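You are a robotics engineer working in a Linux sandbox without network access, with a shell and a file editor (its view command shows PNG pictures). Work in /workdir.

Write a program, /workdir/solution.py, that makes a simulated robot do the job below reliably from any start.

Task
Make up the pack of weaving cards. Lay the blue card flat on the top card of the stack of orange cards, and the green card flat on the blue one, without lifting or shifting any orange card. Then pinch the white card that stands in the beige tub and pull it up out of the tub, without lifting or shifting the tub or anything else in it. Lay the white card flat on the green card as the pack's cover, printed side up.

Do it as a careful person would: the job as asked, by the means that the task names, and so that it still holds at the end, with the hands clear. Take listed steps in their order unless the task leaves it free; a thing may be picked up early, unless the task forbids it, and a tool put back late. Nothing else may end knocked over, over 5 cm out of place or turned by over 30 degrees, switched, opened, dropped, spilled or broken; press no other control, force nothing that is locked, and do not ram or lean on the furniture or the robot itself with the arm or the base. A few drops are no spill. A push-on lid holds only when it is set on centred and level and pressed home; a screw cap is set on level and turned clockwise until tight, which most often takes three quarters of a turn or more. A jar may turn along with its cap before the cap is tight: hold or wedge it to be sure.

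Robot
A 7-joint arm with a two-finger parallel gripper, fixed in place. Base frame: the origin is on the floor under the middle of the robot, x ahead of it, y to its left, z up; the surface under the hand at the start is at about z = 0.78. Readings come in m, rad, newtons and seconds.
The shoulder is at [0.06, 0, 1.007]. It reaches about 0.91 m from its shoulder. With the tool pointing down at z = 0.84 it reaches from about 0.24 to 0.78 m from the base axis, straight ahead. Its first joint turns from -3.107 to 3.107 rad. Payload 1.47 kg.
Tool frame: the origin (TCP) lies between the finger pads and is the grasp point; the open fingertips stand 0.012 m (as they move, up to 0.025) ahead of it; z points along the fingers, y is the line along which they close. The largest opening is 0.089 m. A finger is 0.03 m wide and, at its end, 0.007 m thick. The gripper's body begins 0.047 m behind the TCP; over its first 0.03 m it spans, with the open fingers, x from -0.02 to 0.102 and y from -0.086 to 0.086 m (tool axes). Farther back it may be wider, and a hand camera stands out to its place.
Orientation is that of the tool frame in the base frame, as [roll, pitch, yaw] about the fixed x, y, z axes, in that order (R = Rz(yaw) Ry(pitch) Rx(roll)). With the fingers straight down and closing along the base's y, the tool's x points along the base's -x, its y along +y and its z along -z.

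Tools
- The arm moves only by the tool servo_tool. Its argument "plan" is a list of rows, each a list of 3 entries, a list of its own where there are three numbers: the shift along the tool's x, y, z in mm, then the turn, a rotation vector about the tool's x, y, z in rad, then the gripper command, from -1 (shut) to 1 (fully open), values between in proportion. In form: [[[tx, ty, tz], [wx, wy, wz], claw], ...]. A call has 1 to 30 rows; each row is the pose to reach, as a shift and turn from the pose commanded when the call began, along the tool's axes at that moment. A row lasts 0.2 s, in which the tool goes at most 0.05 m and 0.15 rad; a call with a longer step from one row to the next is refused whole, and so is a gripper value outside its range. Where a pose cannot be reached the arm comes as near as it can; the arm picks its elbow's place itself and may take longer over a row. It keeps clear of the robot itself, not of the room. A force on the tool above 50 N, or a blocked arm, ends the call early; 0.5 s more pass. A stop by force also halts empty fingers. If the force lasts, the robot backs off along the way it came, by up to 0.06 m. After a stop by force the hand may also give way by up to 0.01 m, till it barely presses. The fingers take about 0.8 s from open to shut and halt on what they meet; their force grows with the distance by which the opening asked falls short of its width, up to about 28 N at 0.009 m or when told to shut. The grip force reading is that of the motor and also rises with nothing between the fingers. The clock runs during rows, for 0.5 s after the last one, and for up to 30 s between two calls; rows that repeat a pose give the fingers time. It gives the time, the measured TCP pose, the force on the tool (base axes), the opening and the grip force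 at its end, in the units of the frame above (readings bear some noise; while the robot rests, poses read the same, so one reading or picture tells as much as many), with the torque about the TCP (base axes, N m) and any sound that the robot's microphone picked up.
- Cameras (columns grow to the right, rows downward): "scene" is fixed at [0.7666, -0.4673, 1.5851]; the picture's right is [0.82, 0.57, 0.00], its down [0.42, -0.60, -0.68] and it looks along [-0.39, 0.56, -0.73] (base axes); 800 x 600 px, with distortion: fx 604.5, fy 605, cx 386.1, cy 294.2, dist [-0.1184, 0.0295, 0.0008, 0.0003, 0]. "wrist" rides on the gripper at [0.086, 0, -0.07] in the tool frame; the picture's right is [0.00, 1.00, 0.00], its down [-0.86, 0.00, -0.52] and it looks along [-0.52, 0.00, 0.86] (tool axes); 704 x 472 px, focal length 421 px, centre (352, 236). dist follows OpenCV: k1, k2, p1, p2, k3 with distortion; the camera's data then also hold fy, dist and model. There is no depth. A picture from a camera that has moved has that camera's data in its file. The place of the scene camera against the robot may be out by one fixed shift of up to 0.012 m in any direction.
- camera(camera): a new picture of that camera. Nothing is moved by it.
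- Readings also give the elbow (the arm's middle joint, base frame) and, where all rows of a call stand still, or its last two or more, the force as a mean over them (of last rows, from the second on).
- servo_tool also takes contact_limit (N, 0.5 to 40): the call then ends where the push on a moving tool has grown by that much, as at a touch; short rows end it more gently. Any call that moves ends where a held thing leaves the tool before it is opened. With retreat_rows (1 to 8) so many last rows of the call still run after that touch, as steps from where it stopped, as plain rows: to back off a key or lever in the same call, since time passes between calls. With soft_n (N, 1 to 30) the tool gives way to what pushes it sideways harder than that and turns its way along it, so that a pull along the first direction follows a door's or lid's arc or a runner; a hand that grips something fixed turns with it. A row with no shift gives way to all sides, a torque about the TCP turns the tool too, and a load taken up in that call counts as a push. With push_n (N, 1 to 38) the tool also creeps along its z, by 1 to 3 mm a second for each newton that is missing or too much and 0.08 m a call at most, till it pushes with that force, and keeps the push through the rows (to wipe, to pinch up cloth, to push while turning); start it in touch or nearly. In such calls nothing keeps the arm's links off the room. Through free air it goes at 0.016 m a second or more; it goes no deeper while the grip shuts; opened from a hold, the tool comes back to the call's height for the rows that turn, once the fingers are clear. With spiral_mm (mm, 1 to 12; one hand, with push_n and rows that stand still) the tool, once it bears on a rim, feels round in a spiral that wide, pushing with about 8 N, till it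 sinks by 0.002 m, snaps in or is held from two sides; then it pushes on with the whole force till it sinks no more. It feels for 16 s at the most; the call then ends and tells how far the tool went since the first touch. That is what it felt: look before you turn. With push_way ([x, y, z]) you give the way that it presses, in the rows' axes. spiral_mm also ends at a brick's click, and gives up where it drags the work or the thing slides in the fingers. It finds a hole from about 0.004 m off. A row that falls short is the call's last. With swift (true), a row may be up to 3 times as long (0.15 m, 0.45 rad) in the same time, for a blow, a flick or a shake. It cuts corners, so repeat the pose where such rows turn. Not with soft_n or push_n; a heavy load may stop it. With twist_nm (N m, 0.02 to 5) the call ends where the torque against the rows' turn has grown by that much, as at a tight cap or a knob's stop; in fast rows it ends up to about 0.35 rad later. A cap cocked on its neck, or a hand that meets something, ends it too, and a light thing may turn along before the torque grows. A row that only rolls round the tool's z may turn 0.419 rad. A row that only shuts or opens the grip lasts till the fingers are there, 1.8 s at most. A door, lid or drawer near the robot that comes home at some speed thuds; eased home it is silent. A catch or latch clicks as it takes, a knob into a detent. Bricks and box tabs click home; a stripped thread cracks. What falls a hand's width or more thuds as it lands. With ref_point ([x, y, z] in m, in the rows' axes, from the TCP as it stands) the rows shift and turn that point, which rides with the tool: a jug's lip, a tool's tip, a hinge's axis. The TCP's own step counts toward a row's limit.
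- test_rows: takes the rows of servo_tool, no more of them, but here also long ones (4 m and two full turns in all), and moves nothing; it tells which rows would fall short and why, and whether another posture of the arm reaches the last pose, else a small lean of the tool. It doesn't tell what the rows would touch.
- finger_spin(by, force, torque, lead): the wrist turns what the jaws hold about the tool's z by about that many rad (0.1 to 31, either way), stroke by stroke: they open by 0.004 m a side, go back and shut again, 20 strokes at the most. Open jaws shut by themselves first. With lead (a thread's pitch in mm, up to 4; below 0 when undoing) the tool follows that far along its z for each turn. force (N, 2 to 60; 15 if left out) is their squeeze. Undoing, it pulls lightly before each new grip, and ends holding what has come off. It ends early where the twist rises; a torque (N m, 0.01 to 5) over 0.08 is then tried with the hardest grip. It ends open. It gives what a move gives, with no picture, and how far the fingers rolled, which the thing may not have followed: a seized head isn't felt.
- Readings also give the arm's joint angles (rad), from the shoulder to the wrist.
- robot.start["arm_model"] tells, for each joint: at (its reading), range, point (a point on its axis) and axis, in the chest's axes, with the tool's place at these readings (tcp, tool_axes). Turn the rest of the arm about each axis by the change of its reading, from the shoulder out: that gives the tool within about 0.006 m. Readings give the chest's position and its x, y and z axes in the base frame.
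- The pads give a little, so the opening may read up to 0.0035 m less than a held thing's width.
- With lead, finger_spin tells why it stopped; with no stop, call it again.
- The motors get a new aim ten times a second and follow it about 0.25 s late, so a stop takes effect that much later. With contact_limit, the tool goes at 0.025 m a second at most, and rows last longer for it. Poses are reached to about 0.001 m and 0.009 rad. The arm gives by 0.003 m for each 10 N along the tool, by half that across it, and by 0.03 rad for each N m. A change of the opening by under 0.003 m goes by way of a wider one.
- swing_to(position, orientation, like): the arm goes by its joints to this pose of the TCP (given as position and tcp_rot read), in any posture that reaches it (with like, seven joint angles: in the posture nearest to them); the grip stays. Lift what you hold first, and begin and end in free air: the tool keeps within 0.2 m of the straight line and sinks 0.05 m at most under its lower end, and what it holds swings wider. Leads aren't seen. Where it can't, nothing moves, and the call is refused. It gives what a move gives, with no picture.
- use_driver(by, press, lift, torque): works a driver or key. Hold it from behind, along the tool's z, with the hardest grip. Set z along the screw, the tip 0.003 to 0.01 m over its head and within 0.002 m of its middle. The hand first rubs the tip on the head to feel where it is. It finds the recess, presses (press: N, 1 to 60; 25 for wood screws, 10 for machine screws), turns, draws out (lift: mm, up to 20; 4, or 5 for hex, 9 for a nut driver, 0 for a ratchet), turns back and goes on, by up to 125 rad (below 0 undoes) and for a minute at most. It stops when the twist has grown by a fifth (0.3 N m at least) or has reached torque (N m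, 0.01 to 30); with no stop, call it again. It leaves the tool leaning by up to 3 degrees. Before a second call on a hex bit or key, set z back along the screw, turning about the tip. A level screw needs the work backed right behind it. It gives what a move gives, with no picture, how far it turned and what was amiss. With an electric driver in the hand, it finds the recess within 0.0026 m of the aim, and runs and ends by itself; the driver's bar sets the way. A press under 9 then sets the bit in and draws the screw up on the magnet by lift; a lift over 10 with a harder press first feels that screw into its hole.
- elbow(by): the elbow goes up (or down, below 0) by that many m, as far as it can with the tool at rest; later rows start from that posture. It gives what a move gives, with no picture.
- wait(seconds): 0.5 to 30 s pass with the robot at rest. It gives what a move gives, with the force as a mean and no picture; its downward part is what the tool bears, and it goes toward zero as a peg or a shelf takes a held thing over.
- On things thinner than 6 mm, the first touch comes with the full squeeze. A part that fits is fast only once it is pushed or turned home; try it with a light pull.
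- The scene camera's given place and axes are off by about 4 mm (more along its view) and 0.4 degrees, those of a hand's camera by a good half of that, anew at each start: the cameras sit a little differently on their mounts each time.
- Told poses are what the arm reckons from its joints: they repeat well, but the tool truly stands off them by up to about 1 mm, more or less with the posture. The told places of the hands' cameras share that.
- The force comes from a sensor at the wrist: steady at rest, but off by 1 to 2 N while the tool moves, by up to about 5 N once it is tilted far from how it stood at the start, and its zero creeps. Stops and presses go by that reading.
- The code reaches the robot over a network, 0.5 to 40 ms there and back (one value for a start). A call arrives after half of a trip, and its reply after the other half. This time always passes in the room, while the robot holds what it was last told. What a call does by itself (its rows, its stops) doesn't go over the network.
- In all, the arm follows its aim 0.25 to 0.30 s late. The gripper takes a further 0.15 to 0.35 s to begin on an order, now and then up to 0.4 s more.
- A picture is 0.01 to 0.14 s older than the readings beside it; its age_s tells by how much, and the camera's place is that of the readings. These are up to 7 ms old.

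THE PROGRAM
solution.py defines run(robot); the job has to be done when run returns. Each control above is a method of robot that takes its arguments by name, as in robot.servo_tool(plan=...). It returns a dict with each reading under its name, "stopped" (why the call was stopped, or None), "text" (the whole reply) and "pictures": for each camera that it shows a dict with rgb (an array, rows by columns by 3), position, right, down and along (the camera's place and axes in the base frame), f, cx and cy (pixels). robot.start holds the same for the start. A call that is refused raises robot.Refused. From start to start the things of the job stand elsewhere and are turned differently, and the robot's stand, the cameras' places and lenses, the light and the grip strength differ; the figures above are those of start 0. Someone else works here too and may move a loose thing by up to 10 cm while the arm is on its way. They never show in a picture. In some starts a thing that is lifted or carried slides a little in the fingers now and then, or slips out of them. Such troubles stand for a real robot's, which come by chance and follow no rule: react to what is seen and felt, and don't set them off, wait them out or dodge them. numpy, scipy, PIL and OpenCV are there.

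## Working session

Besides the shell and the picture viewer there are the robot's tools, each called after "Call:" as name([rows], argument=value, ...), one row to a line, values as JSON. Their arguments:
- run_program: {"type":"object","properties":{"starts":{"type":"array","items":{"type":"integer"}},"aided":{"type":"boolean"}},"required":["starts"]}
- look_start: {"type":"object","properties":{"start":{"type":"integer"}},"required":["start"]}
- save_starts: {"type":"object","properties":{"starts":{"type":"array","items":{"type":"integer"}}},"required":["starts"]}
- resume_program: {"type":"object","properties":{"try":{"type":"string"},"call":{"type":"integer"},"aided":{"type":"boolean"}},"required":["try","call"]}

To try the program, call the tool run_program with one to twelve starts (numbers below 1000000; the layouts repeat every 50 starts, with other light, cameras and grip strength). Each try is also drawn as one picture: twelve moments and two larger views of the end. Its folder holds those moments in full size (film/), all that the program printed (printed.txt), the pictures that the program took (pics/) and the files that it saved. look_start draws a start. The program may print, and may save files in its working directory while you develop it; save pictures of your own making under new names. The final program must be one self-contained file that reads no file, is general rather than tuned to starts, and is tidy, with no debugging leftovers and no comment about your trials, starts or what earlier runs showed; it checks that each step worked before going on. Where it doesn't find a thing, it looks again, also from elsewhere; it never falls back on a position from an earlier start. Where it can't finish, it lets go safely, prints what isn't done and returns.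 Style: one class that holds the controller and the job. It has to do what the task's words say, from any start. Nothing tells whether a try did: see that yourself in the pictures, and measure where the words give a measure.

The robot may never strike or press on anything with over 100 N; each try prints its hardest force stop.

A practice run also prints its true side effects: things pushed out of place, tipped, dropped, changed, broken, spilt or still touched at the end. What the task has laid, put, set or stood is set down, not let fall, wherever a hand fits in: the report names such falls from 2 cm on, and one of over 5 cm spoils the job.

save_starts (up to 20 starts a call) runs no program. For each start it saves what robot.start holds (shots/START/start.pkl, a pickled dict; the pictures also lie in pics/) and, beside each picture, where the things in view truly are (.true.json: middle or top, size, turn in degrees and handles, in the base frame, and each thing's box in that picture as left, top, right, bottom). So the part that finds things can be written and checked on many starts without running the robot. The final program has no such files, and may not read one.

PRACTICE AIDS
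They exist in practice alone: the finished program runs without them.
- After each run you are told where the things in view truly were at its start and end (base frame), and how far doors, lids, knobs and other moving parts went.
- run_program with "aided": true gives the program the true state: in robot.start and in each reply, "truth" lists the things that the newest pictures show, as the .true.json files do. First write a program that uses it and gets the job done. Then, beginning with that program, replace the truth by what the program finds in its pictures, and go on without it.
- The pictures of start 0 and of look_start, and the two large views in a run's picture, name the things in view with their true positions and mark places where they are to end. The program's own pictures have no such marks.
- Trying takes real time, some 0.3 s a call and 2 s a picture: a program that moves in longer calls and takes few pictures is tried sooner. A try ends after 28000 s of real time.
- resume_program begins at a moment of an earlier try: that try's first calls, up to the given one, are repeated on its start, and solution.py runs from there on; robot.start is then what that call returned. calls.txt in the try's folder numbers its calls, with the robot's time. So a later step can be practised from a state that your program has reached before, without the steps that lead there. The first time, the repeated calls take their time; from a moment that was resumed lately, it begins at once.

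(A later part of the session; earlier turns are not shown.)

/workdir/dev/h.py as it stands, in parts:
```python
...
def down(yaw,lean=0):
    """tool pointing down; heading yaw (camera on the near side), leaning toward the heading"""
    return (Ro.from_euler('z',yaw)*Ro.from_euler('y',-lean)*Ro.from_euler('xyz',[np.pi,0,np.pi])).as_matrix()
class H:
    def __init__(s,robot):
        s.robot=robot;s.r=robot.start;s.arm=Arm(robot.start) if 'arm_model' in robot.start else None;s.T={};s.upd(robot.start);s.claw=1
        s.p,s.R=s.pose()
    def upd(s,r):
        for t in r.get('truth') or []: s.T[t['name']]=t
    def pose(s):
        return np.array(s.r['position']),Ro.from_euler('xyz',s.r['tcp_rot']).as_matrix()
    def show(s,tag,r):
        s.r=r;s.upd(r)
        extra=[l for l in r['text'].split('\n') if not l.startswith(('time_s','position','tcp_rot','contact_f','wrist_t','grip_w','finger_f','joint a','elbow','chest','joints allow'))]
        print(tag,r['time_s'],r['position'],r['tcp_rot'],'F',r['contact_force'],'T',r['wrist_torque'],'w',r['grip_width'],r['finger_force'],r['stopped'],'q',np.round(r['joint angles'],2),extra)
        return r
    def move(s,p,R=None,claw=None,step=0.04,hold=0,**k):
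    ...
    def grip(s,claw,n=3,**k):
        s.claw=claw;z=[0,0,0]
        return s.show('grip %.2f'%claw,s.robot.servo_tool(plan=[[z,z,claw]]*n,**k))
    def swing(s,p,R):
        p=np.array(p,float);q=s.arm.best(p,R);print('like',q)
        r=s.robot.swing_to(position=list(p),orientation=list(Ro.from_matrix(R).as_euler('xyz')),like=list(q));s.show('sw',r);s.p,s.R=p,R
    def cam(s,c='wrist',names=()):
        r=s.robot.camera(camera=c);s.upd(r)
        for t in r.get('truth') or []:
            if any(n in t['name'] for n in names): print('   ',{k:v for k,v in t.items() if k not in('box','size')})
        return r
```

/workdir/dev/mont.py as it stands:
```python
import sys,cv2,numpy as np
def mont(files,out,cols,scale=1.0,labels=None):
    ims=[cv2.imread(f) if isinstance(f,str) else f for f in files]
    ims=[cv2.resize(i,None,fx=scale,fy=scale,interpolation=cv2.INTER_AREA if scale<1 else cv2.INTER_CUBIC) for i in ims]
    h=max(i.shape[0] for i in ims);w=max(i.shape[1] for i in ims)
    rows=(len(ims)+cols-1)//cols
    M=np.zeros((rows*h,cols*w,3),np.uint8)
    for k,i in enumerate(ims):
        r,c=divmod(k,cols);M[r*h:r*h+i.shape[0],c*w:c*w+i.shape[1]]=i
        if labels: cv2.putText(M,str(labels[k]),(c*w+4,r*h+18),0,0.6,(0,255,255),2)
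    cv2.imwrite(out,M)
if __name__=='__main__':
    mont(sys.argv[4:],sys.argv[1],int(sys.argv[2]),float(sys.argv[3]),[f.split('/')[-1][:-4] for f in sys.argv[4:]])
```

View /workdir/dev/a.png

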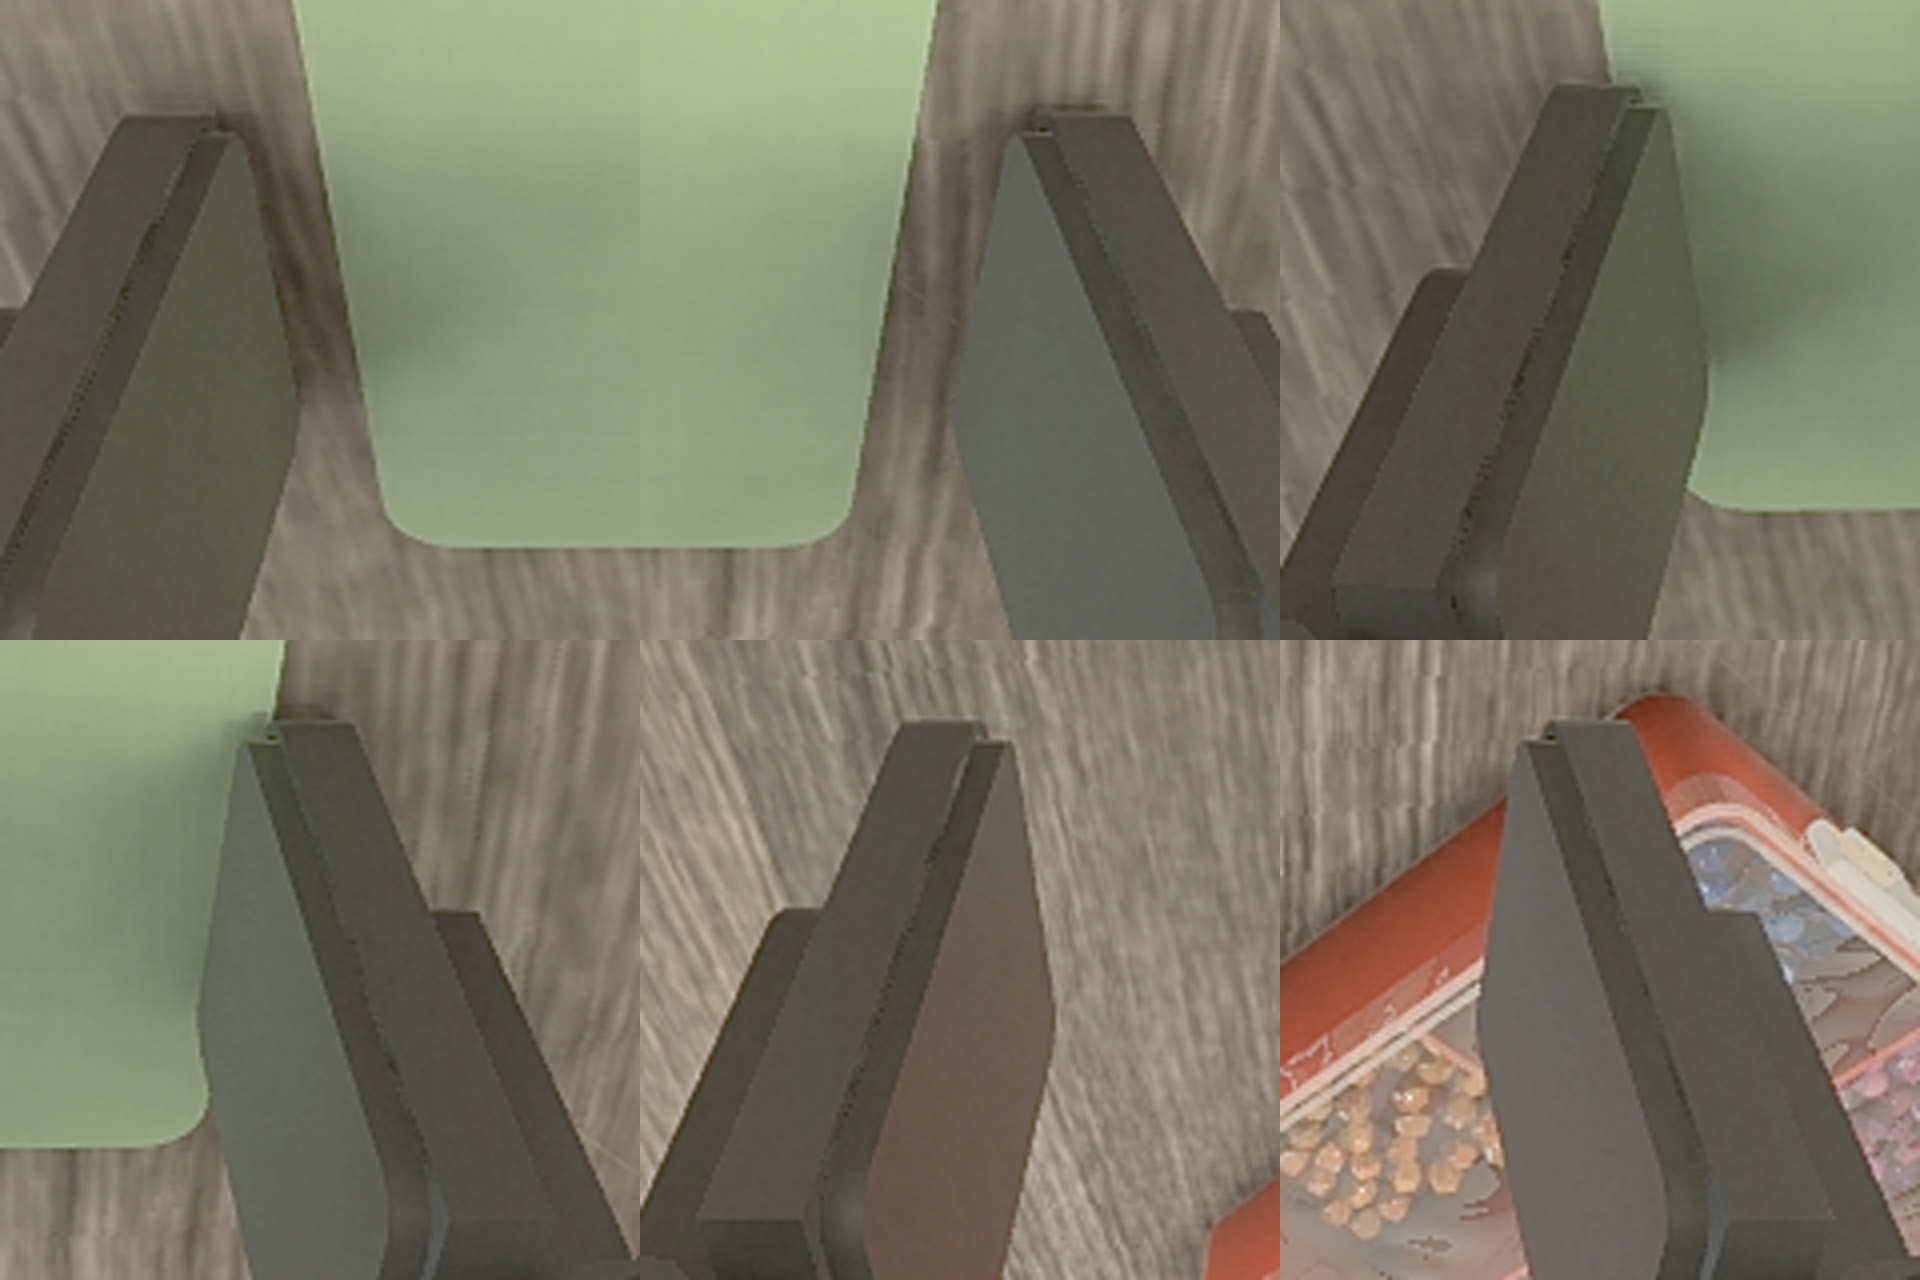

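View /workdir/runs/004_start0/film.png

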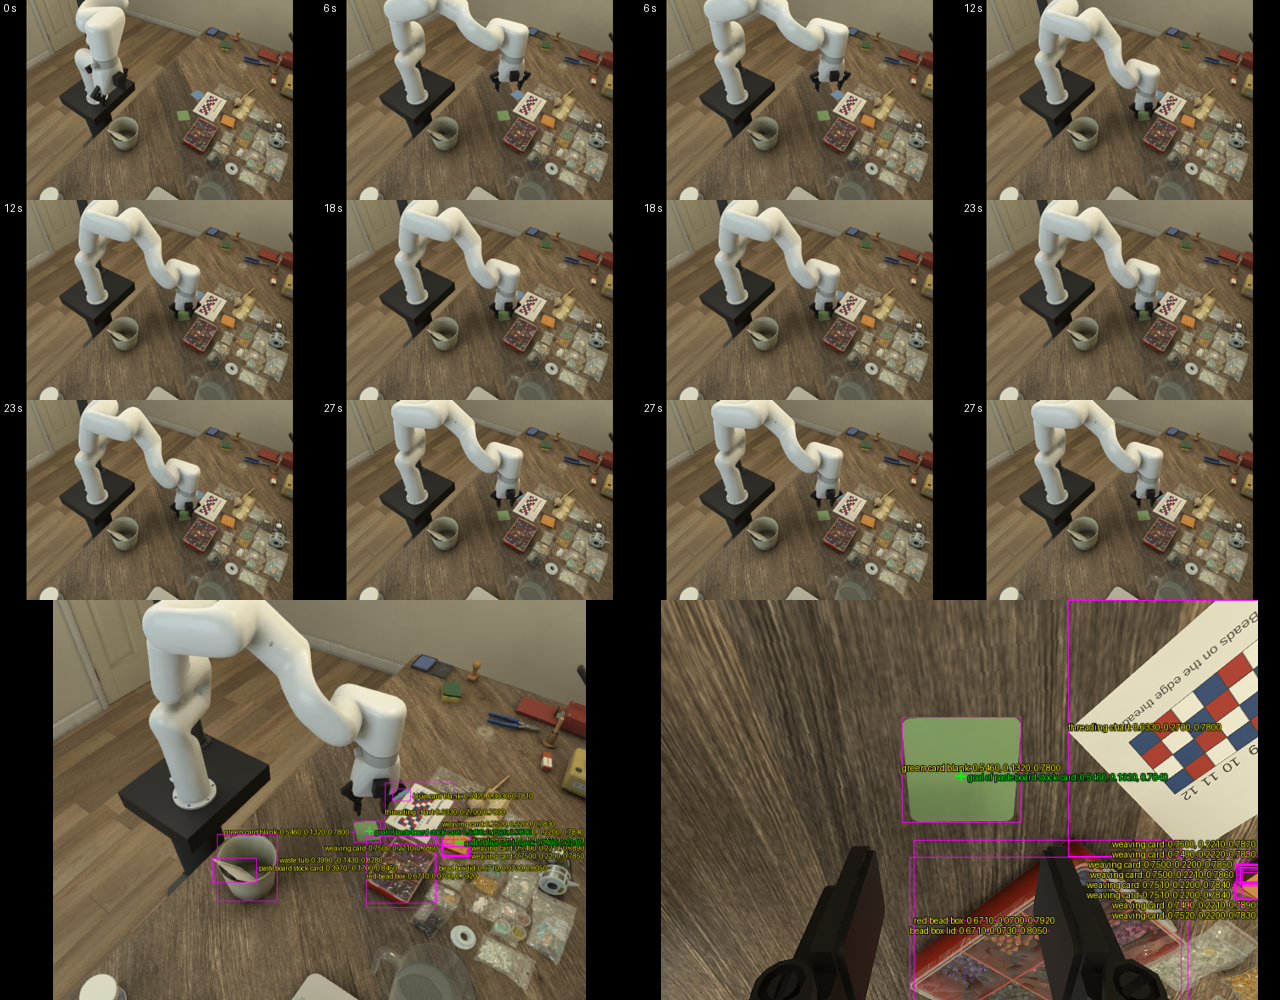

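```bash
cd /workdir; sed -i "s/'joints allow'))\]/'joints allow','stopped in'))]/; s/r\['stopped'\],'q'/(r['stopped'] or '')[:60],'q'/" dev/h.py; cat > solution.py <<'E'
import sys
sys.path.insert(0,'/workdir/dev')
from h import *
def run(robot):
    h=H(robot)
    first=True
    for lean,cl,press in((0,0.05,0),(0,-0.1,0.002),(25,0.1,0),(25,-0.1,0.002),(10,0.1,0)):
        print('=====',lean,cl,press)
        g=h.T['green card blank']; c=np.array(g['centre'])
        yaw=np.radians((g['yaw']-90+90)%180-90)
        R=down(yaw,np.radians(lean))
        if first: h.swing(c+[0,0,0.2],R)
        first=False
        low=R@np.array([-0.015 if lean else 0,0,0.02]);
        if lean: low=R@np.array([0.015,0,0.02])
        print(low)
        p=c-low
        h.move(p+[0,0,0.015],R,0.55)
        h.move(p-[0,0,0.008],R,0.55,step=0.001,contact_limit=3)
        if press: h.move(h.p-[0,0,press])
        h.grip(cl,6)
        h.cam(names=['green'])
        h.move(h.p+[0,0,0.03],R,step=0.005)
        h.cam(names=['green'])
        h.move(h.p-[0,0,0.04],R,step=0.002,contact_limit=2)
        h.grip(0.55)
        h.move(h.p+[0,0,0.05],R)
        h.cam(names=['green'])
E
```

```text
(no output)
```

Call:
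run_program(starts=[0], aided=true)

```text
start 0: the program ran to its end; ended at 74 s after 53 calls; force stops 0; side effects: stock card doesn't lie flat; picture: runs/005_start0/film.png
truly, at the start (base frame, m): blue card blank middle [0.542, 0.303, 0.781], turned 158.0 degrees; weaving card middle [0.749, 0.221, 0.789], turned -83.0 degrees; green card blank middle [0.546, 0.132, 0.78], turned 41.0 degrees; pasteboard stock card middle [0.397, -0.17, 0.845], turned 85.0 degrees; waste tub middle [0.399, -0.143, 0.828], turned -5.0 degrees; brass bead bangle middle [0.399, -0.143, 0.787], turned -5.0 degrees; blue bead jar lid middle [0.35, -0.51, 0.837], turned -90.0 degrees; bead dish middle [0.5, -0.47, 0.796], turned -90.0 degrees; bead box lid middle [0.671, 0.073, 0.805], turned to -0.0 degrees (shut 0.0, open 170.0)
truly, at the end (base frame, m): weaving card middle [0.749, 0.221, 0.789], turned -83.0 degrees; green card blank middle [0.553, 0.136, 0.78], turned 41.0 degrees; pasteboard stock card middle [0.397, -0.17, 0.845], turned 85.0 degrees; waste tub middle [0.399, -0.143, 0.828], turned -5.0 degrees; bead box lid middle [0.671, 0.073, 0.805], turned to -0.0 degrees (shut 0.0, open 170.0); red bead box middle [0.671, 0.07, 0.792], turned -91.0 degrees; threading chart middle [0.633, 0.27, 0.78], its own corners [[0.577, 0.36, 0.78], [0.571, 0.184, 0.78], [0.689, 0.18, 0.78], [0.695, 0.356, 0.78]], 100% lying open; weaving card middle [0.749, 0.221, 0.789], turned -83.0 degrees; weaving card middle [0.75, 0.221, 0.786], turned -83.0 degrees; weaving card middle [0.75, 0.22, 0.785], turned -84.0 degrees; weaving card middle [0.751, 0.22, 0.784], turned -83.0 degrees; weaving card middle [0.752, 0.22, 0.783], turned -80.0 degrees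; weaving card middle [0.753, 0.219, 0.781], turned -77.0 degrees; weaving card middle [0.753, 0.219, 0.78], turned -73.0 degrees; clear seed bead bag middle [0.782, 0.132, 0.783], turned -90.0 degrees; gold bugle bead bag middle [0.78, 0.066, 0.783], turned -90.0 degrees
truly, parts that move: bead box lid turns from 0 (shut) to 170 (open) degrees: -0 at the start, -0 to -0 on the way, -0 at the end
t': 0, 'foot_top_z': [0.78, 0.781]}
mv 58.1 [0.5546, 0.1329, 0.8091] [-3.136, 0.436, 2.286] F [-0.1, 0.3, -0.1] T [-0.05, -0.02, -0.01] w 0.0394 0.1 stopped in row 3: the force on the tool changed by as much a q [ 0.48  0.33 -0.1   2.17 -0.7   0.62 -1.34] []
grip 0.55 59.9 [0.5546, 0.133, 0.8092] [-3.136, 0.436, 2.286] F [0.1, 0.2, -0.5] T [-0.04, -0.02, -0.01] w 0.0683 0.0  q [ 0.48  0.33 -0.1   2.17 -0.7   0.62 -1.34] ['mean force: [0.08, 0.29, -0.39]']
mv 60.8 [0.5537, 0.1319, 0.859] [-3.139, 0.438, 2.284] F [-0.2, 0.1, -0.6] T [-0.04, -0.06, 0.01] w 0.0683 0.1  q [ 0.46  0.22 -0.08  2.17 -0.63  0.72 -1.42] []
    {'name': 'green card blank', 'centre': [0.555, 0.138, 0.78], 'yaw': 41.0, 'tilt': 0, 'foot_top_z': [0.78, 0.781]}
===== 10 0.1 0
[-0.0074  0.0085 -0.0223]
mv 61.9 [0.5625, 0.1294, 0.8168] [-3.136, 0.175, 2.285] F [0.4, 0.0, -0.5] T [0.0, 0.04, 0.0] w 0.0683 0.1  q [ 0.3   0.34  0.    2.1  -0.27  0.66 -1.78] []
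mv 66.5 [0.5628, 0.1294, 0.8014] [-3.14, 0.175, 2.285] F [-0.4, -0.2, 0.2] T [0.0, -0.03, 0.01] w 0.0683 0.1 stopped in row 20: the force on the tool changed by as much  q [ 0.3   0.36 -0.    2.1  -0.28  0.62 -1.77] []
grip 0.10 68.8 [0.5635, 0.1301, 0.8055] [-3.141, 0.175, 2.285] F [-0.2, 0.4, 6.6] T [-0.04, 0.14, -0.01] w 0.0493 2.7  q [ 0.3   0.36  0.    2.1  -0.27  0.63 -1.77] ['mean force: [-0.26, 0.3, 4.98]']
    {'name': 'green card blank', 'centre': [0.554, 0.137, 0.78], 'yaw': 41.0, 'tilt': 0, 'foot_top_z': [0.78, 0.781]}
mv 70.0 [0.5616, 0.1285, 0.8079] [-3.141, 0.177, 2.285] F [0.2, 0.1, 0.2] T [-0.01, 0.02, 0.0] w 0.0483 0.0 stopped in row 4: the held thing left the tool; the commande q [ 0.29  0.35  0.    2.11 -0.28  0.63 -1.77] []
    {'name': 'green card blank', 'centre': [0.553, 0.136, 0.78], 'yaw': 41.0, 'tilt': 0, 'foot_top_z': [0.78, 0.781]}
mv 71.2 [0.5617, 0.1287, 0.8061] [-3.14, 0.175, 2.285] F [-0.1, 0.3, 0.2] T [-0.03, 0.0, 0.0] w 0.0483 0.0 stopped in row 3: the force on the tool changed by as much a q [ 0.29  0.35  0.    2.11 -0.28  0.63 -1.77] []
grip 0.55 73.0 [0.5617, 0.1287, 0.8061] [-3.14, 0.175, 2.286] F [0.0, 0.1, -0.3] T [-0.02, 0.0, 0.0] w 0.0694 0.1  q [ 0.29  0.35  0.    2.11 -0.28  0.63 -1.77] ['mean force: [0.1, 0.13, -0.31]']
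mv 73.9 [0.5611, 0.1291, 0.8558] [-3.141, 0.175, 2.286] F [0.0, -0.1, -0.8] T [0.0, -0.01, 0.0] w 0.0694 0.1  q [ 0.28  0.25  0.02  2.08 -0.24  0.75 -1.81] []
    {'name': 'green card blank', 'centre': [0.553, 0.136, 0.78], 'yaw': 41.0, 'tilt': 0, 'foot_top_z': [0.78, 0.781]}
```

```bash
cd /workdir; d=$(ls -d runs/* | tail -1); cut -c1-190 $d/printed.txt; python3 dev/mont.py dev/a.png 3 0.7 $d/pics/0{0[1-9],[1-9]*}_*.png
```

```text
===== 0 0.05 0
like [ 0.2654  0.1045 -0.0002  1.8785  0.0001  1.1585 -2.0216]
sw 5.5 [0.5465, 0.132, 0.9803] [-3.142, -0.003, 2.288] F [-0.2, -0.1, 0.1] T [0.01, -0.03, 0.0] w 0.0887 0.2  q [ 0.22  0.11  0.05  1.87 -0.    1.16 -2.02] []
[ 0.    0.   -0.02]
mv 7.0 [0.5464, 0.1318, 0.8156] [-3.142, -0.003, 2.288] F [-0.1, 0.3, 0.1] T [-0.04, -0.03, 0.0] w 0.0687 0.1  q [ 0.21  0.33  0.06  2.09 -0.02  0.73 -2.01] []
mv 11.5 [0.5466, 0.1322, 0.7989] [-3.142, -0.003, 2.288] F [-0.1, 0.4, 0.5] T [-0.05, -0.04, 0.0] w 0.0687 0.1 stopped in row 20: the force on the tool changed by as much  q [ 0.26  0.36  0.
grip 0.05 14.2 [0.5471, 0.1317, 0.8039] [3.14, 0.002, 2.286] F [-1.7, -1.4, 8.5] T [-0.08, 0.07, -0.01] w 0.0479 2.0  q [ 0.26  0.35  0.01  2.1  -0.    0.69 -2.02] ['mean force: [-1.4, -0.91
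    {'name': 'green card blank', 'centre': [0.547, 0.133, 0.78], 'yaw': 41.0, 'tilt': 0, 'foot_top_z': [0.78, 0.781]}
mv 15.4 [0.545, 0.1318, 0.8048] [-3.142, -0.002, 2.286] F [0.1, 0.7, 0.0] T [-0.1, 0.0, -0.01] w 0.05 0.2 stopped in row 3: the held thing left the tool; the commande q [ 0.26  0.34  0.01  2
    {'name': 'green card blank', 'centre': [0.547, 0.133, 0.78], 'yaw': 41.0, 'tilt': 0, 'foot_top_z': [0.78, 0.781]}
mv 16.4 [0.545, 0.132, 0.804] [-3.14, -0.002, 2.286] F [-0.3, 0.3, 0.5] T [-0.05, -0.03, -0.01] w 0.0469 0.0 stopped in row 3: the force on the tool changed by as much a q [ 0.26  0.35  0.01
grip 0.55 18.2 [0.545, 0.132, 0.804] [-3.14, -0.002, 2.286] F [0.0, 0.4, -0.2] T [-0.06, -0.02, 0.0] w 0.0687 0.1  q [ 0.26  0.35  0.01  2.1  -0.    0.7  -2.02] ['mean force: [-0.11, 0.35, -
mv 19.1 [0.5447, 0.1313, 0.8543] [-3.142, 0.0, 2.286] F [0.0, 0.3, -0.4] T [-0.04, 0.0, 0.0] w 0.0687 0.0  q [ 0.25  0.25  0.02  2.07 -0.    0.82 -2.02] []
    {'name': 'green card blank', 'centre': [0.547, 0.133, 0.78], 'yaw': 41.0, 'tilt': 0, 'foot_top_z': [0.78, 0.781]}
===== 0 -0.1 0.002
[ 0.    0.   -0.02]
mv 20.1 [0.5471, 0.1327, 0.8141] [-3.14, -0.002, 2.286] F [0.2, 0.5, -0.4] T [-0.08, 0.02, -0.01] w 0.0687 0.1  q [ 0.25  0.33  0.02  2.09 -0.01  0.72 -2.01] []
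mv 24.7 [0.5476, 0.133, 0.799] [-3.142, -0.002, 2.286] F [-0.2, 0.4, 0.5] T [-0.07, -0.03, 0.0] w 0.0687 0.1 stopped in row 20: the force on the tool changed by as much  q [ 0.24  0.36  0.02
mv 25.4 [0.5479, 0.1332, 0.7989] [-3.142, 0.0, 2.286] F [0.4, 0.9, 2.8] T [-0.09, 0.05, -0.02] w 0.0694 0.6  q [ 0.24  0.36  0.02  2.09 -0.01  0.68 -2.01] []
grip -0.10 28.5 [0.5489, 0.1333, 0.8043] [3.136, 0.005, 2.283] F [-1.7, -0.7, 11.7] T [-0.09, 0.15, 0.0] w 0.0415 4.2  q [ 0.25  0.35  0.02  2.09 -0.02  0.69 -2.  ] ['mean force: [-2.22, -0.
    {'name': 'green card blank', 'centre': [0.549, 0.134, 0.78], 'yaw': 41.0, 'tilt': 0, 'foot_top_z': [0.78, 0.781]}
mv 29.8 [0.5462, 0.1329, 0.8062] [3.141, 0.002, 2.285] F [0.0, 0.2, -0.4] T [-0.02, -0.01, -0.01] w 0.0401 0.2 stopped in row 4: the held thing left the tool; the commande q [ 0.24  0.34  0.
    {'name': 'green card blank', 'centre': [0.548, 0.134, 0.78], 'yaw': 41.0, 'tilt': 0, 'foot_top_z': [0.78, 0.781]}
mv 30.9 [0.5464, 0.1329, 0.8049] [3.141, 0.002, 2.285] F [-0.3, 0.4, 0.4] T [-0.06, -0.04, 0.0] w 0.0401 0.1 stopped in row 2: the force on the tool changed by as much a q [ 0.24  0.35  0.03
grip 0.55 32.6 [0.5464, 0.1329, 0.8048] [3.141, 0.002, 2.285] F [0.0, 0.4, 0.0] T [-0.06, -0.01, 0.0] w 0.0687 0.0  q [ 0.24  0.35  0.03  2.1  -0.02  0.7  -2.  ] ['mean force: [-0.07, 0.41, 
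mv 33.5 [0.5455, 0.1326, 0.8543] [3.141, 0.002, 2.285] F [0.0, 0.4, -0.5] T [-0.05, 0.0, 0.0] w 0.0687 0.1  q [ 0.24  0.25  0.03  2.07 -0.01  0.82 -2.01] []
    {'name': 'green card blank', 'centre': [0.548, 0.134, 0.78], 'yaw': 41.0, 'tilt': 0, 'foot_top_z': [0.78, 0.781]}
===== 25 0.1 0
[-0.0034  0.0039 -0.0245]
mv 34.9 [0.5508, 0.1297, 0.8197] [-3.14, 0.435, 2.29] F [-0.1, -0.2, -0.2] T [0.02, -0.03, 0.01] w 0.0687 0.1  q [ 0.49  0.29 -0.12  2.19 -0.68  0.62 -1.36] []
mv 39.4 [0.5513, 0.1307, 0.8035] [-3.14, 0.435, 2.283] F [-0.3, -0.1, 0.3] T [0.02, -0.03, 0.01] w 0.0687 0.0 stopped in row 20: the force on the tool changed by as much  q [ 0.49  0.33 -0.1
grip 0.10 41.7 [0.5521, 0.1311, 0.807] [3.136, 0.433, 2.283] F [-1.4, 0.4, 6.1] T [0.05, -0.03, 0.01] w 0.0503 3.2  q [ 0.49  0.32 -0.12  2.19 -0.7   0.59 -1.33] ['mean force: [-1.32, 0.14, 
    {'name': 'green card blank', 'centre': [0.551, 0.136, 0.78], 'yaw': 41.0, 'tilt': 0, 'foot_top_z': [0.78, 0.781]}
mv 42.9 [0.5506, 0.1299, 0.8102] [3.141, 0.434, 2.283] F [0.8, 0.7, -0.1] T [-0.11, 0.08, -0.06] w 0.049 0.1 stopped in row 4: the held thing left the tool; the commande q [ 0.49  0.31 -0.12
    {'name': 'green card blank', 'centre': [0.551, 0.136, 0.78], 'yaw': 41.0, 'tilt': 0, 'foot_top_z': [0.78, 0.781]}
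mv 44.2 [0.5508, 0.1301, 0.8078] [3.141, 0.434, 2.283] F [-0.2, -0.2, 0.3] T [-0.02, -0.06, -0.01] w 0.049 0.2 stopped in row 4: the force on the tool changed by as much a q [ 0.49  0.32 -0.
grip 0.55 46.0 [0.5508, 0.1301, 0.8078] [-3.14, 0.434, 2.283] F [0.2, -0.1, -0.6] T [-0.01, -0.02, -0.01] w 0.0687 0.0  q [ 0.49  0.32 -0.12  2.19 -0.7   0.6  -1.33] ['mean force: [0.08, -0.
mv 46.9 [0.5502, 0.1303, 0.8572] [-3.14, 0.433, 2.285] F [0.1, 0.1, -0.8] T [-0.05, -0.02, -0.01] w 0.0687 0.0  q [ 0.47  0.21 -0.09  2.18 -0.62  0.71 -1.43] []
    {'name': 'green card blank', 'centre': [0.552, 0.137, 0.78], 'yaw': 41.0, 'tilt': 0, 'foot_top_z': [0.78, 0.781]}
===== 25 -0.1 0.002
[-0.0034  0.0039 -0.0245]
mv 47.7 [0.5567, 0.1331, 0.8202] [3.141, 0.435, 2.281] F [0.0, 0.2, -0.3] T [-0.03, -0.05, 0.0] w 0.0687 0.2  q [ 0.48  0.3  -0.1   2.17 -0.67  0.63 -1.36] []
mv 52.2 [0.5553, 0.1332, 0.8033] [3.141, 0.433, 2.283] F [-0.2, -0.2, 0.4] T [0.02, -0.02, 0.01] w 0.0694 0.1 stopped in row 20: the force on the tool changed by as much  q [ 0.48  0.34 -0.1
mv 53.0 [0.5555, 0.1333, 0.8032] [3.141, 0.435, 2.283] F [-1.1, -0.4, 3.6] T [-0.02, 0.03, -0.01] w 0.0694 0.5  q [ 0.48  0.34 -0.11  2.17 -0.7   0.6  -1.33] []
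grip -0.10 55.7 [0.5566, 0.134, 0.8083] [3.14, 0.438, 2.283] F [-1.3, -0.7, 11.0] T [0.0, 0.05, 0.01] w 0.0408 4.0  q [ 0.48  0.33 -0.11  2.17 -0.7   0.61 -1.33] ['mean force: [-1.83, -0.58,
    {'name': 'green card blank', 'centre': [0.556, 0.138, 0.78], 'yaw': 41.0, 'tilt': 0, 'foot_top_z': [0.78, 0.781]}
mv 57.0 [0.5547, 0.133, 0.81] [-3.136, 0.436, 2.284] F [0.2, 0.1, -0.3] T [-0.03, 0.0, -0.01] w 0.0394 0.2 stopped in row 4: the held thing left the tool; the commande q [ 0.48  0.32 -0.1   
    {'name': 'green card blank', 'centre': [0.555, 0.138, 0.78], 'yaw': 41.0, 'tilt': 0, 'foot_top_z': [0.78, 0.781]}
mv 58.1 [0.5546, 0.1329, 0.8091] [-3.136, 0.436, 2.286] F [-0.1, 0.3, -0.1] T [-0.05, -0.02, -0.01] w 0.0394 0.1 stopped in row 3: the force on the tool changed by as much a q [ 0.48  0.33 -
grip 0.55 59.9 [0.5546, 0.133, 0.8092] [-3.136, 0.436, 2.286] F [0.1, 0.2, -0.5] T [-0.04, -0.02, -0.01] w 0.0683 0.0  q [ 0.48  0.33 -0.1   2.17 -0.7   0.62 -1.34] ['mean force: [0.08, 0.29
mv 60.8 [0.5537, 0.1319, 0.859] [-3.139, 0.438, 2.284] F [-0.2, 0.1, -0.6] T [-0.04, -0.06, 0.01] w 0.0683 0.1  q [ 0.46  0.22 -0.08  2.17 -0.63  0.72 -1.42] []
    {'name': 'green card blank', 'centre': [0.555, 0.138, 0.78], 'yaw': 41.0, 'tilt': 0, 'foot_top_z': [0.78, 0.781]}
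===== 10 0.1 0
[-0.0074  0.0085 -0.0223]
mv 61.9 [0.5625, 0.1294, 0.8168] [-3.136, 0.175, 2.285] F [0.4, 0.0, -0.5] T [0.0, 0.04, 0.0] w 0.0683 0.1  q [ 0.3   0.34  0.    2.1  -0.27  0.66 -1.78] []
mv 66.5 [0.5628, 0.1294, 0.8014] [-3.14, 0.175, 2.285] F [-0.4, -0.2, 0.2] T [0.0, -0.03, 0.01] w 0.0683 0.1 stopped in row 20: the force on the tool changed by as much  q [ 0.3   0.36 -0.  
grip 0.10 68.8 [0.5635, 0.1301, 0.8055] [-3.141, 0.175, 2.285] F [-0.2, 0.4, 6.6] T [-0.04, 0.14, -0.01] w 0.0493 2.7  q [ 0.3   0.36  0.    2.1  -0.27  0.63 -1.77] ['mean force: [-0.26, 0.3
    {'name': 'green card blank', 'centre': [0.554, 0.137, 0.78], 'yaw': 41.0, 'tilt': 0, 'foot_top_z': [0.78, 0.781]}
mv 70.0 [0.5616, 0.1285, 0.8079] [-3.141, 0.177, 2.285] F [0.2, 0.1, 0.2] T [-0.01, 0.02, 0.0] w 0.0483 0.0 stopped in row 4: the held thing left the tool; the commande q [ 0.29  0.35  0.   
    {'name': 'green card blank', 'centre': [0.553, 0.136, 0.78], 'yaw': 41.0, 'tilt': 0, 'foot_top_z': [0.78, 0.781]}
mv 71.2 [0.5617, 0.1287, 0.8061] [-3.14, 0.175, 2.285] F [-0.1, 0.3, 0.2] T [-0.03, 0.0, 0.0] w 0.0483 0.0 stopped in row 3: the force on the tool changed by as much a q [ 0.29  0.35  0.    
grip 0.55 73.0 [0.5617, 0.1287, 0.8061] [-3.14, 0.175, 2.286] F [0.0, 0.1, -0.3] T [-0.02, 0.0, 0.0] w 0.0694 0.1  q [ 0.29  0.35  0.    2.11 -0.28  0.63 -1.77] ['mean force: [0.1, 0.13, -0.
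mv 73.9 [0.5611, 0.1291, 0.8558] [-3.141, 0.175, 2.286] F [0.0, -0.1, -0.8] T [0.0, -0.01, 0.0] w 0.0694 0.1  q [ 0.28  0.25  0.02  2.08 -0.24  0.75 -1.81] []
    {'name': 'green card blank', 'centre': [0.553, 0.136, 0.78], 'yaw': 41.0, 'tilt': 0, 'foot_top_z': [0.78, 0.781]}
```

View /workdir/dev/a.png

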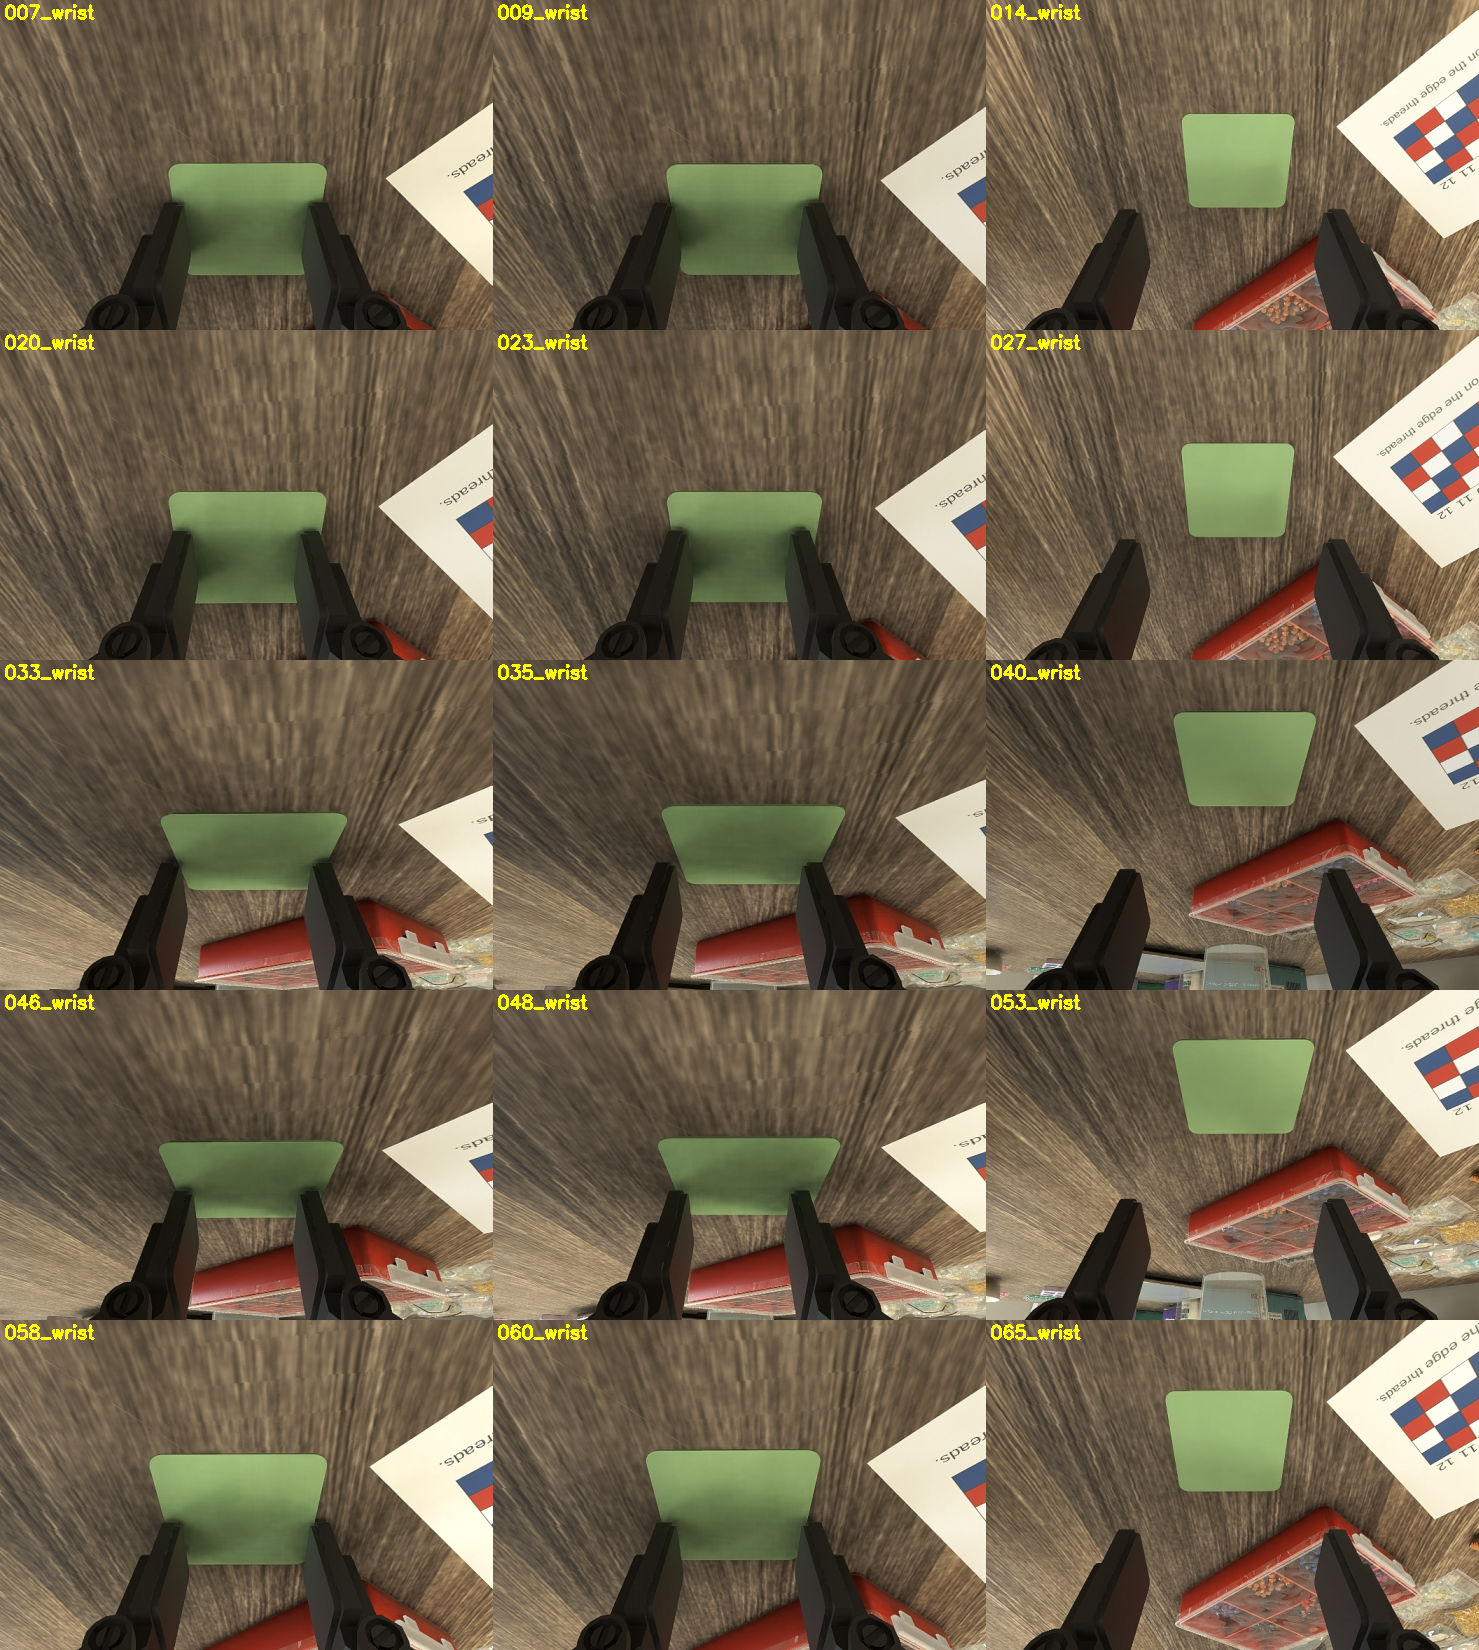

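```bash
cd /workdir; python3 - <<'E'
s=open('dev/h.py').read()
a=s.index("        print(tag,r['time_s']");b=s.index("        return r",a)
s=s[:a]+"""        extra=[e[:90] for e in extra if not e.startswith('mean force')]
        if not s.quiet or r['stopped'] or extra: print(tag,r['position'],'F',r['contact_force'],'w',r['grip_width'],r['finger_force'],(r['stopped'] or '')[8:50],extra or '')
"""+s[b:]
s=s.replace("class H:\n","class H:\n    quiet=False\n").replace(";print('like',q)","")
s=s.replace("print('   ',{k:v for k,v in t.items() if k not in('box','size')})","print('   ',t['name'][:8],t['centre'],t.get('yaw'),t.get('tilt'),t.get('foot_top_z'))")
s+='''
def fwd(yaw,lean=0):
    """leaning toward the heading, camera on the far side"""
    return down(yaw,lean)@np.diag([-1.,-1,1])
def ahead(w):
    return 0.012+np.sqrt(0.055**2-(0.035465-(0.0889-w)/2)**2)-0.04204
def claw(w): return w/0.0887*2-1
'''
open('dev/h.py','w').write(s)
E
cat > solution.py <<'E'
import sys
sys.path.insert(0,'/workdir/dev')
from h import *
def run(robot):
    h=H(robot)
    g=h.T['green card blank']; c=np.array(g['centre'])
    R=fwd(np.radians(41))
    h.swing(c+[0,0,0.15],R)
    h.move(c+[0,0,0.04],R,claw(0.025))
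    h.move(c+[0,0,0.015],step=0.001,contact_limit=3)
    h.move(h.p-[0,0,0.0015])
    z=h.p[2]
    h.cam(names=['green'])
    h.move([0.45,0.2,z],fwd(np.radians(20)),step=0.01)
    h.cam(names=['green'])
    h.move([0.31,0.35,z],fwd(0),step=0.01)
    h.cam(names=['green'])
    h.move(h.p+[0,0,0.1],claw=1)
    h.cam(names=['green'])
    h.move(h.p+[-0.05,0,0.0],fwd(0,np.radians(30)))
    h.cam(names=['green']);h.cam('scene')
E
```

```text
(no output)
```

Call:
run_program(starts=[0], aided=true)

```text
start 0: the program ran to its end; ended at 20 s after 14 calls; force stops 0; side effects: stock card doesn't lie flat; picture: runs/006_start0/film.png
truly, at the start (base frame, m): blue card blank middle [0.542, 0.303, 0.781], turned 158.0 degrees; weaving card middle [0.749, 0.221, 0.789], turned -83.0 degrees; green card blank middle [0.546, 0.132, 0.78], turned 41.0 degrees; pasteboard stock card middle [0.397, -0.17, 0.845], turned 85.0 degrees; waste tub middle [0.399, -0.143, 0.828], turned -5.0 degrees; brass bead bangle middle [0.399, -0.143, 0.787], turned -5.0 degrees; blue bead jar lid middle [0.35, -0.51, 0.837], turned -90.0 degrees; bead dish middle [0.5, -0.47, 0.796], turned -90.0 degrees; bead box lid middle [0.671, 0.073, 0.805], turned to -0.0 degrees (shut 0.0, open 170.0)
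truly, at the end (base frame, m): blue card blank middle [0.542, 0.303, 0.781], turned 158.0 degrees; weaving card middle [0.749, 0.221, 0.789], turned -83.0 degrees; green card blank middle [0.432, 0.215, 0.78], turned 21.0 degrees; pasteboard stock card middle [0.397, -0.17, 0.845], turned 85.0 degrees; waste tub middle [0.399, -0.143, 0.828], turned -5.0 degrees; threading chart middle [0.633, 0.27, 0.78], its own corners [[0.577, 0.36, 0.78], [0.571, 0.184, 0.78], [0.689, 0.18, 0.78], [0.695, 0.356, 0.78]], 100% lying open; lace bobbin bag middle [0.679, 0.417, 0.789], turned -90.0 degrees
truly, parts that move: bead box lid turns from 0 (shut) to 170 (open) degrees: -0 at the start, -0 to -0 on the way, -0 at the end
sw [0.5463, 0.132, 0.9294] F [-0.1, 0.2, 0.2] w 0.0887 0.2  
mv [0.5464, 0.1321, 0.8199] F [-0.1, 0.4, 0.3] w 0.0252 0.0  
mv [0.5463, 0.1319, 0.806] F [-0.3, 0.3, 0.5] w 0.0252 0.2 in row 17: the force on the tool changed b 
mv [0.5465, 0.132, 0.8059] F [0.2, 0.5, 1.9] w 0.0252 0.0  
    green ca [0.546, 0.132, 0.78] 41.0 0 [0.78, 0.781]
mv [0.4503, 0.2006, 0.8054] F [1.8, -0.8, 5.0] w 0.0252 1.7  
    green ca [0.477, 0.174, 0.78] 28.0 0 [0.78, 0.781]
mv [0.3107, 0.3509, 0.8049] F [2.1, -1.0, 3.7] w 0.0248 0.0  
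    green ca [0.432, 0.215, 0.78] 21.0 0 [0.78, 0.781]
mv [0.3102, 0.3503, 0.904] F [-0.1, 0.4, -0.1] w 0.0884 0.0  
    green ca [0.432, 0.215, 0.78] 21.0 0 [0.78, 0.781]
mv [0.2602, 0.3505, 0.9035] F [-0.4, -0.2, -0.5] w 0.0884 0.1  
    green ca [0.432, 0.215, 0.78] 21.0 0 [0.78, 0.781]
```

```bash
cd /workdir; d=$(ls -d runs/* | tail -1); python3 dev/mont.py dev/a.png 3 0.7 $d/pics/0{0[1-9],[1-9]*}_*.png
```

```text
(no output)
```

View /workdir/dev/a.png

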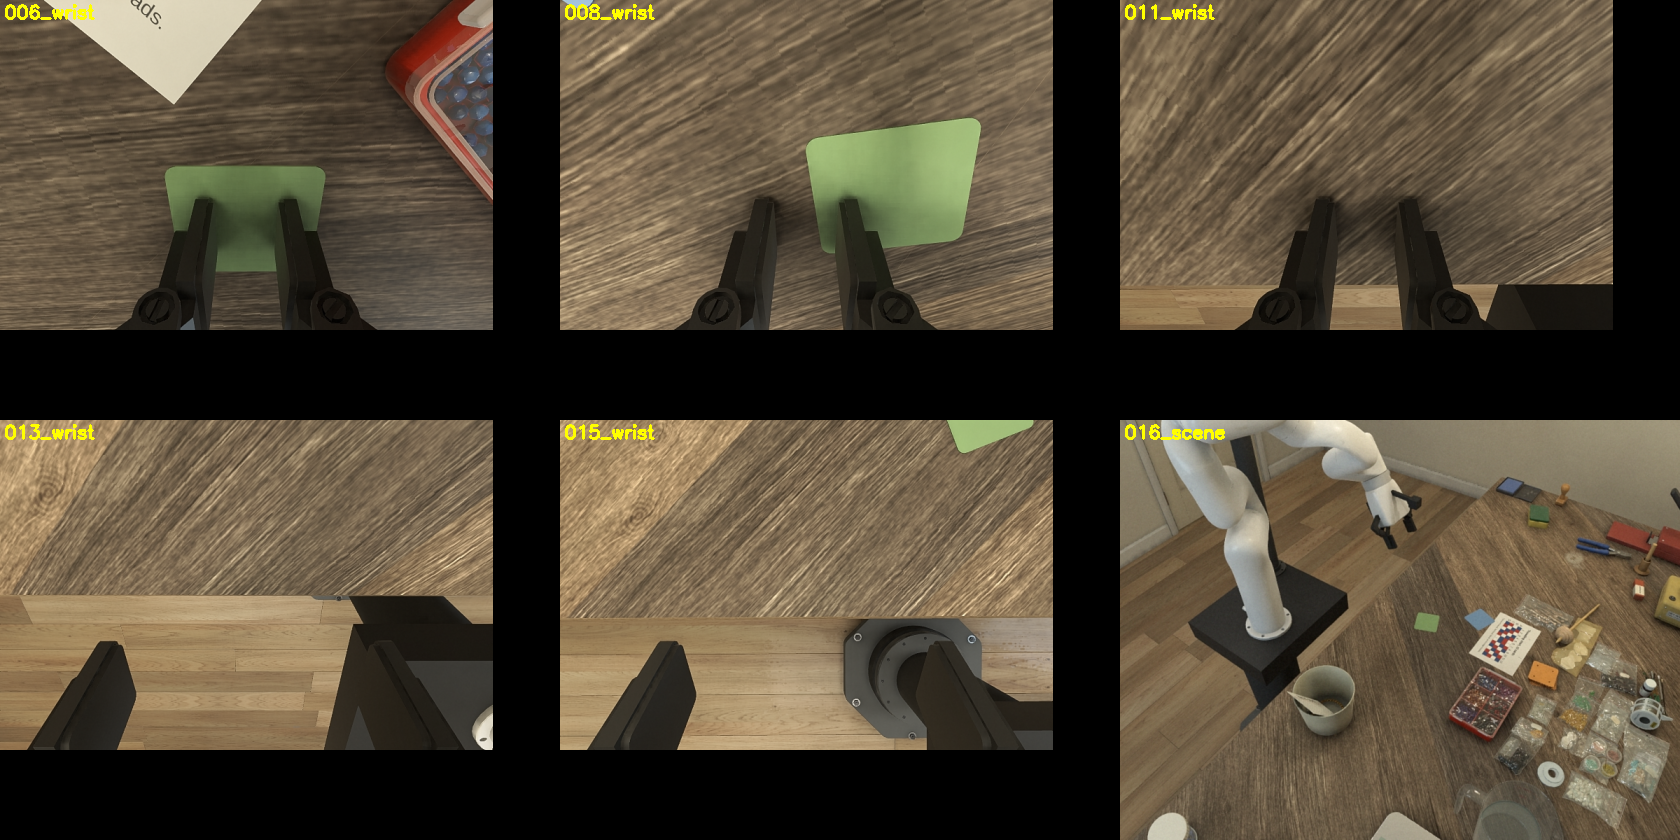

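```bash
cd /workdir; cat > solution.py <<'E'
import sys
sys.path.insert(0,'/workdir/dev')
from h import *
def run(robot):
    h=H(robot); h.quiet=True
    def card():
        h.cam(); g=h.T['green card blank']; return np.array(g['centre']),np.radians(g['yaw'])
    c,y=np.array(h.T['green card blank']['centre']),np.radians(41)
    h.swing(c+[0,0,0.15],fwd(y-np.pi/2))
    def land(w,lean=0,press=0.0):
        c,y=card(); R=fwd(y-np.pi/2,lean)
        p=np.r_[c[:2],0.78]-R@[-0.015 if lean else 0,0,ahead(w)]
        h.move(p+[0,0,0.008],R,claw(w),hold=3)
        h.quiet=True
        h.move(p-[0,0,0.004],step=0.001,contact_limit=3)
        if press: h.move(h.p-[0,0,press])
        return c,y
    def drag(tag,d,step=0.005,turn=0):
        c,y=card(); p0=h.pose()[0]
        r=h.move(h.p+d,Ro.from_euler('z',turn).as_matrix()@h.R,step=step)
        c2,y2=card(); print(tag,'hand',h.pose()[0]-p0,'card',c2-c,np.degrees(y2-y).round(),'F',r['contact_force'],r['grip_width'],r['finger_force'])
    def up(): h.move(h.p+[0,0,0.02],step=0.01)
    for press in (0.0005,0.005):
        c,y=land(0.002,press=press); drag(f'closed {press}',[-0.03,0,0]); up()
    c,y=land(0.002,lean=0.4,press=0.002); drag('lean',[-0.03,0,0]); up()
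    c,y=land(0.064)
    h.move(h.p+[0,0,ahead(0.055)-ahead(0.064)-0.0005],claw=claw(0.055),hold=3)
    drag('cage y',h.R@[0,-0.05,0]); drag('cage -y',h.R@[0,0.03,0]);drag('cage turn',[0,0,0],turn=0.5);drag('cage x',h.R@[0.02,0,0])
    h.grip(claw(0.064));up()
    for w in (0.054,0.053,0.052,0.051,0.050):
        c,y=land(0.062)
        h.move(h.p+[0,0,ahead(w)-ahead(0.062)-0.001],claw=claw(w),hold=4)
        print(h.r['grip_width'],h.r['finger_force'],h.r['contact_force'])
        drag(f'lift {w}',[0,0,0.01],step=0.002)
        h.move(h.p-[0,0,0.005]);h.grip(claw(0.064));up()
E
```

```text
(no output)
```

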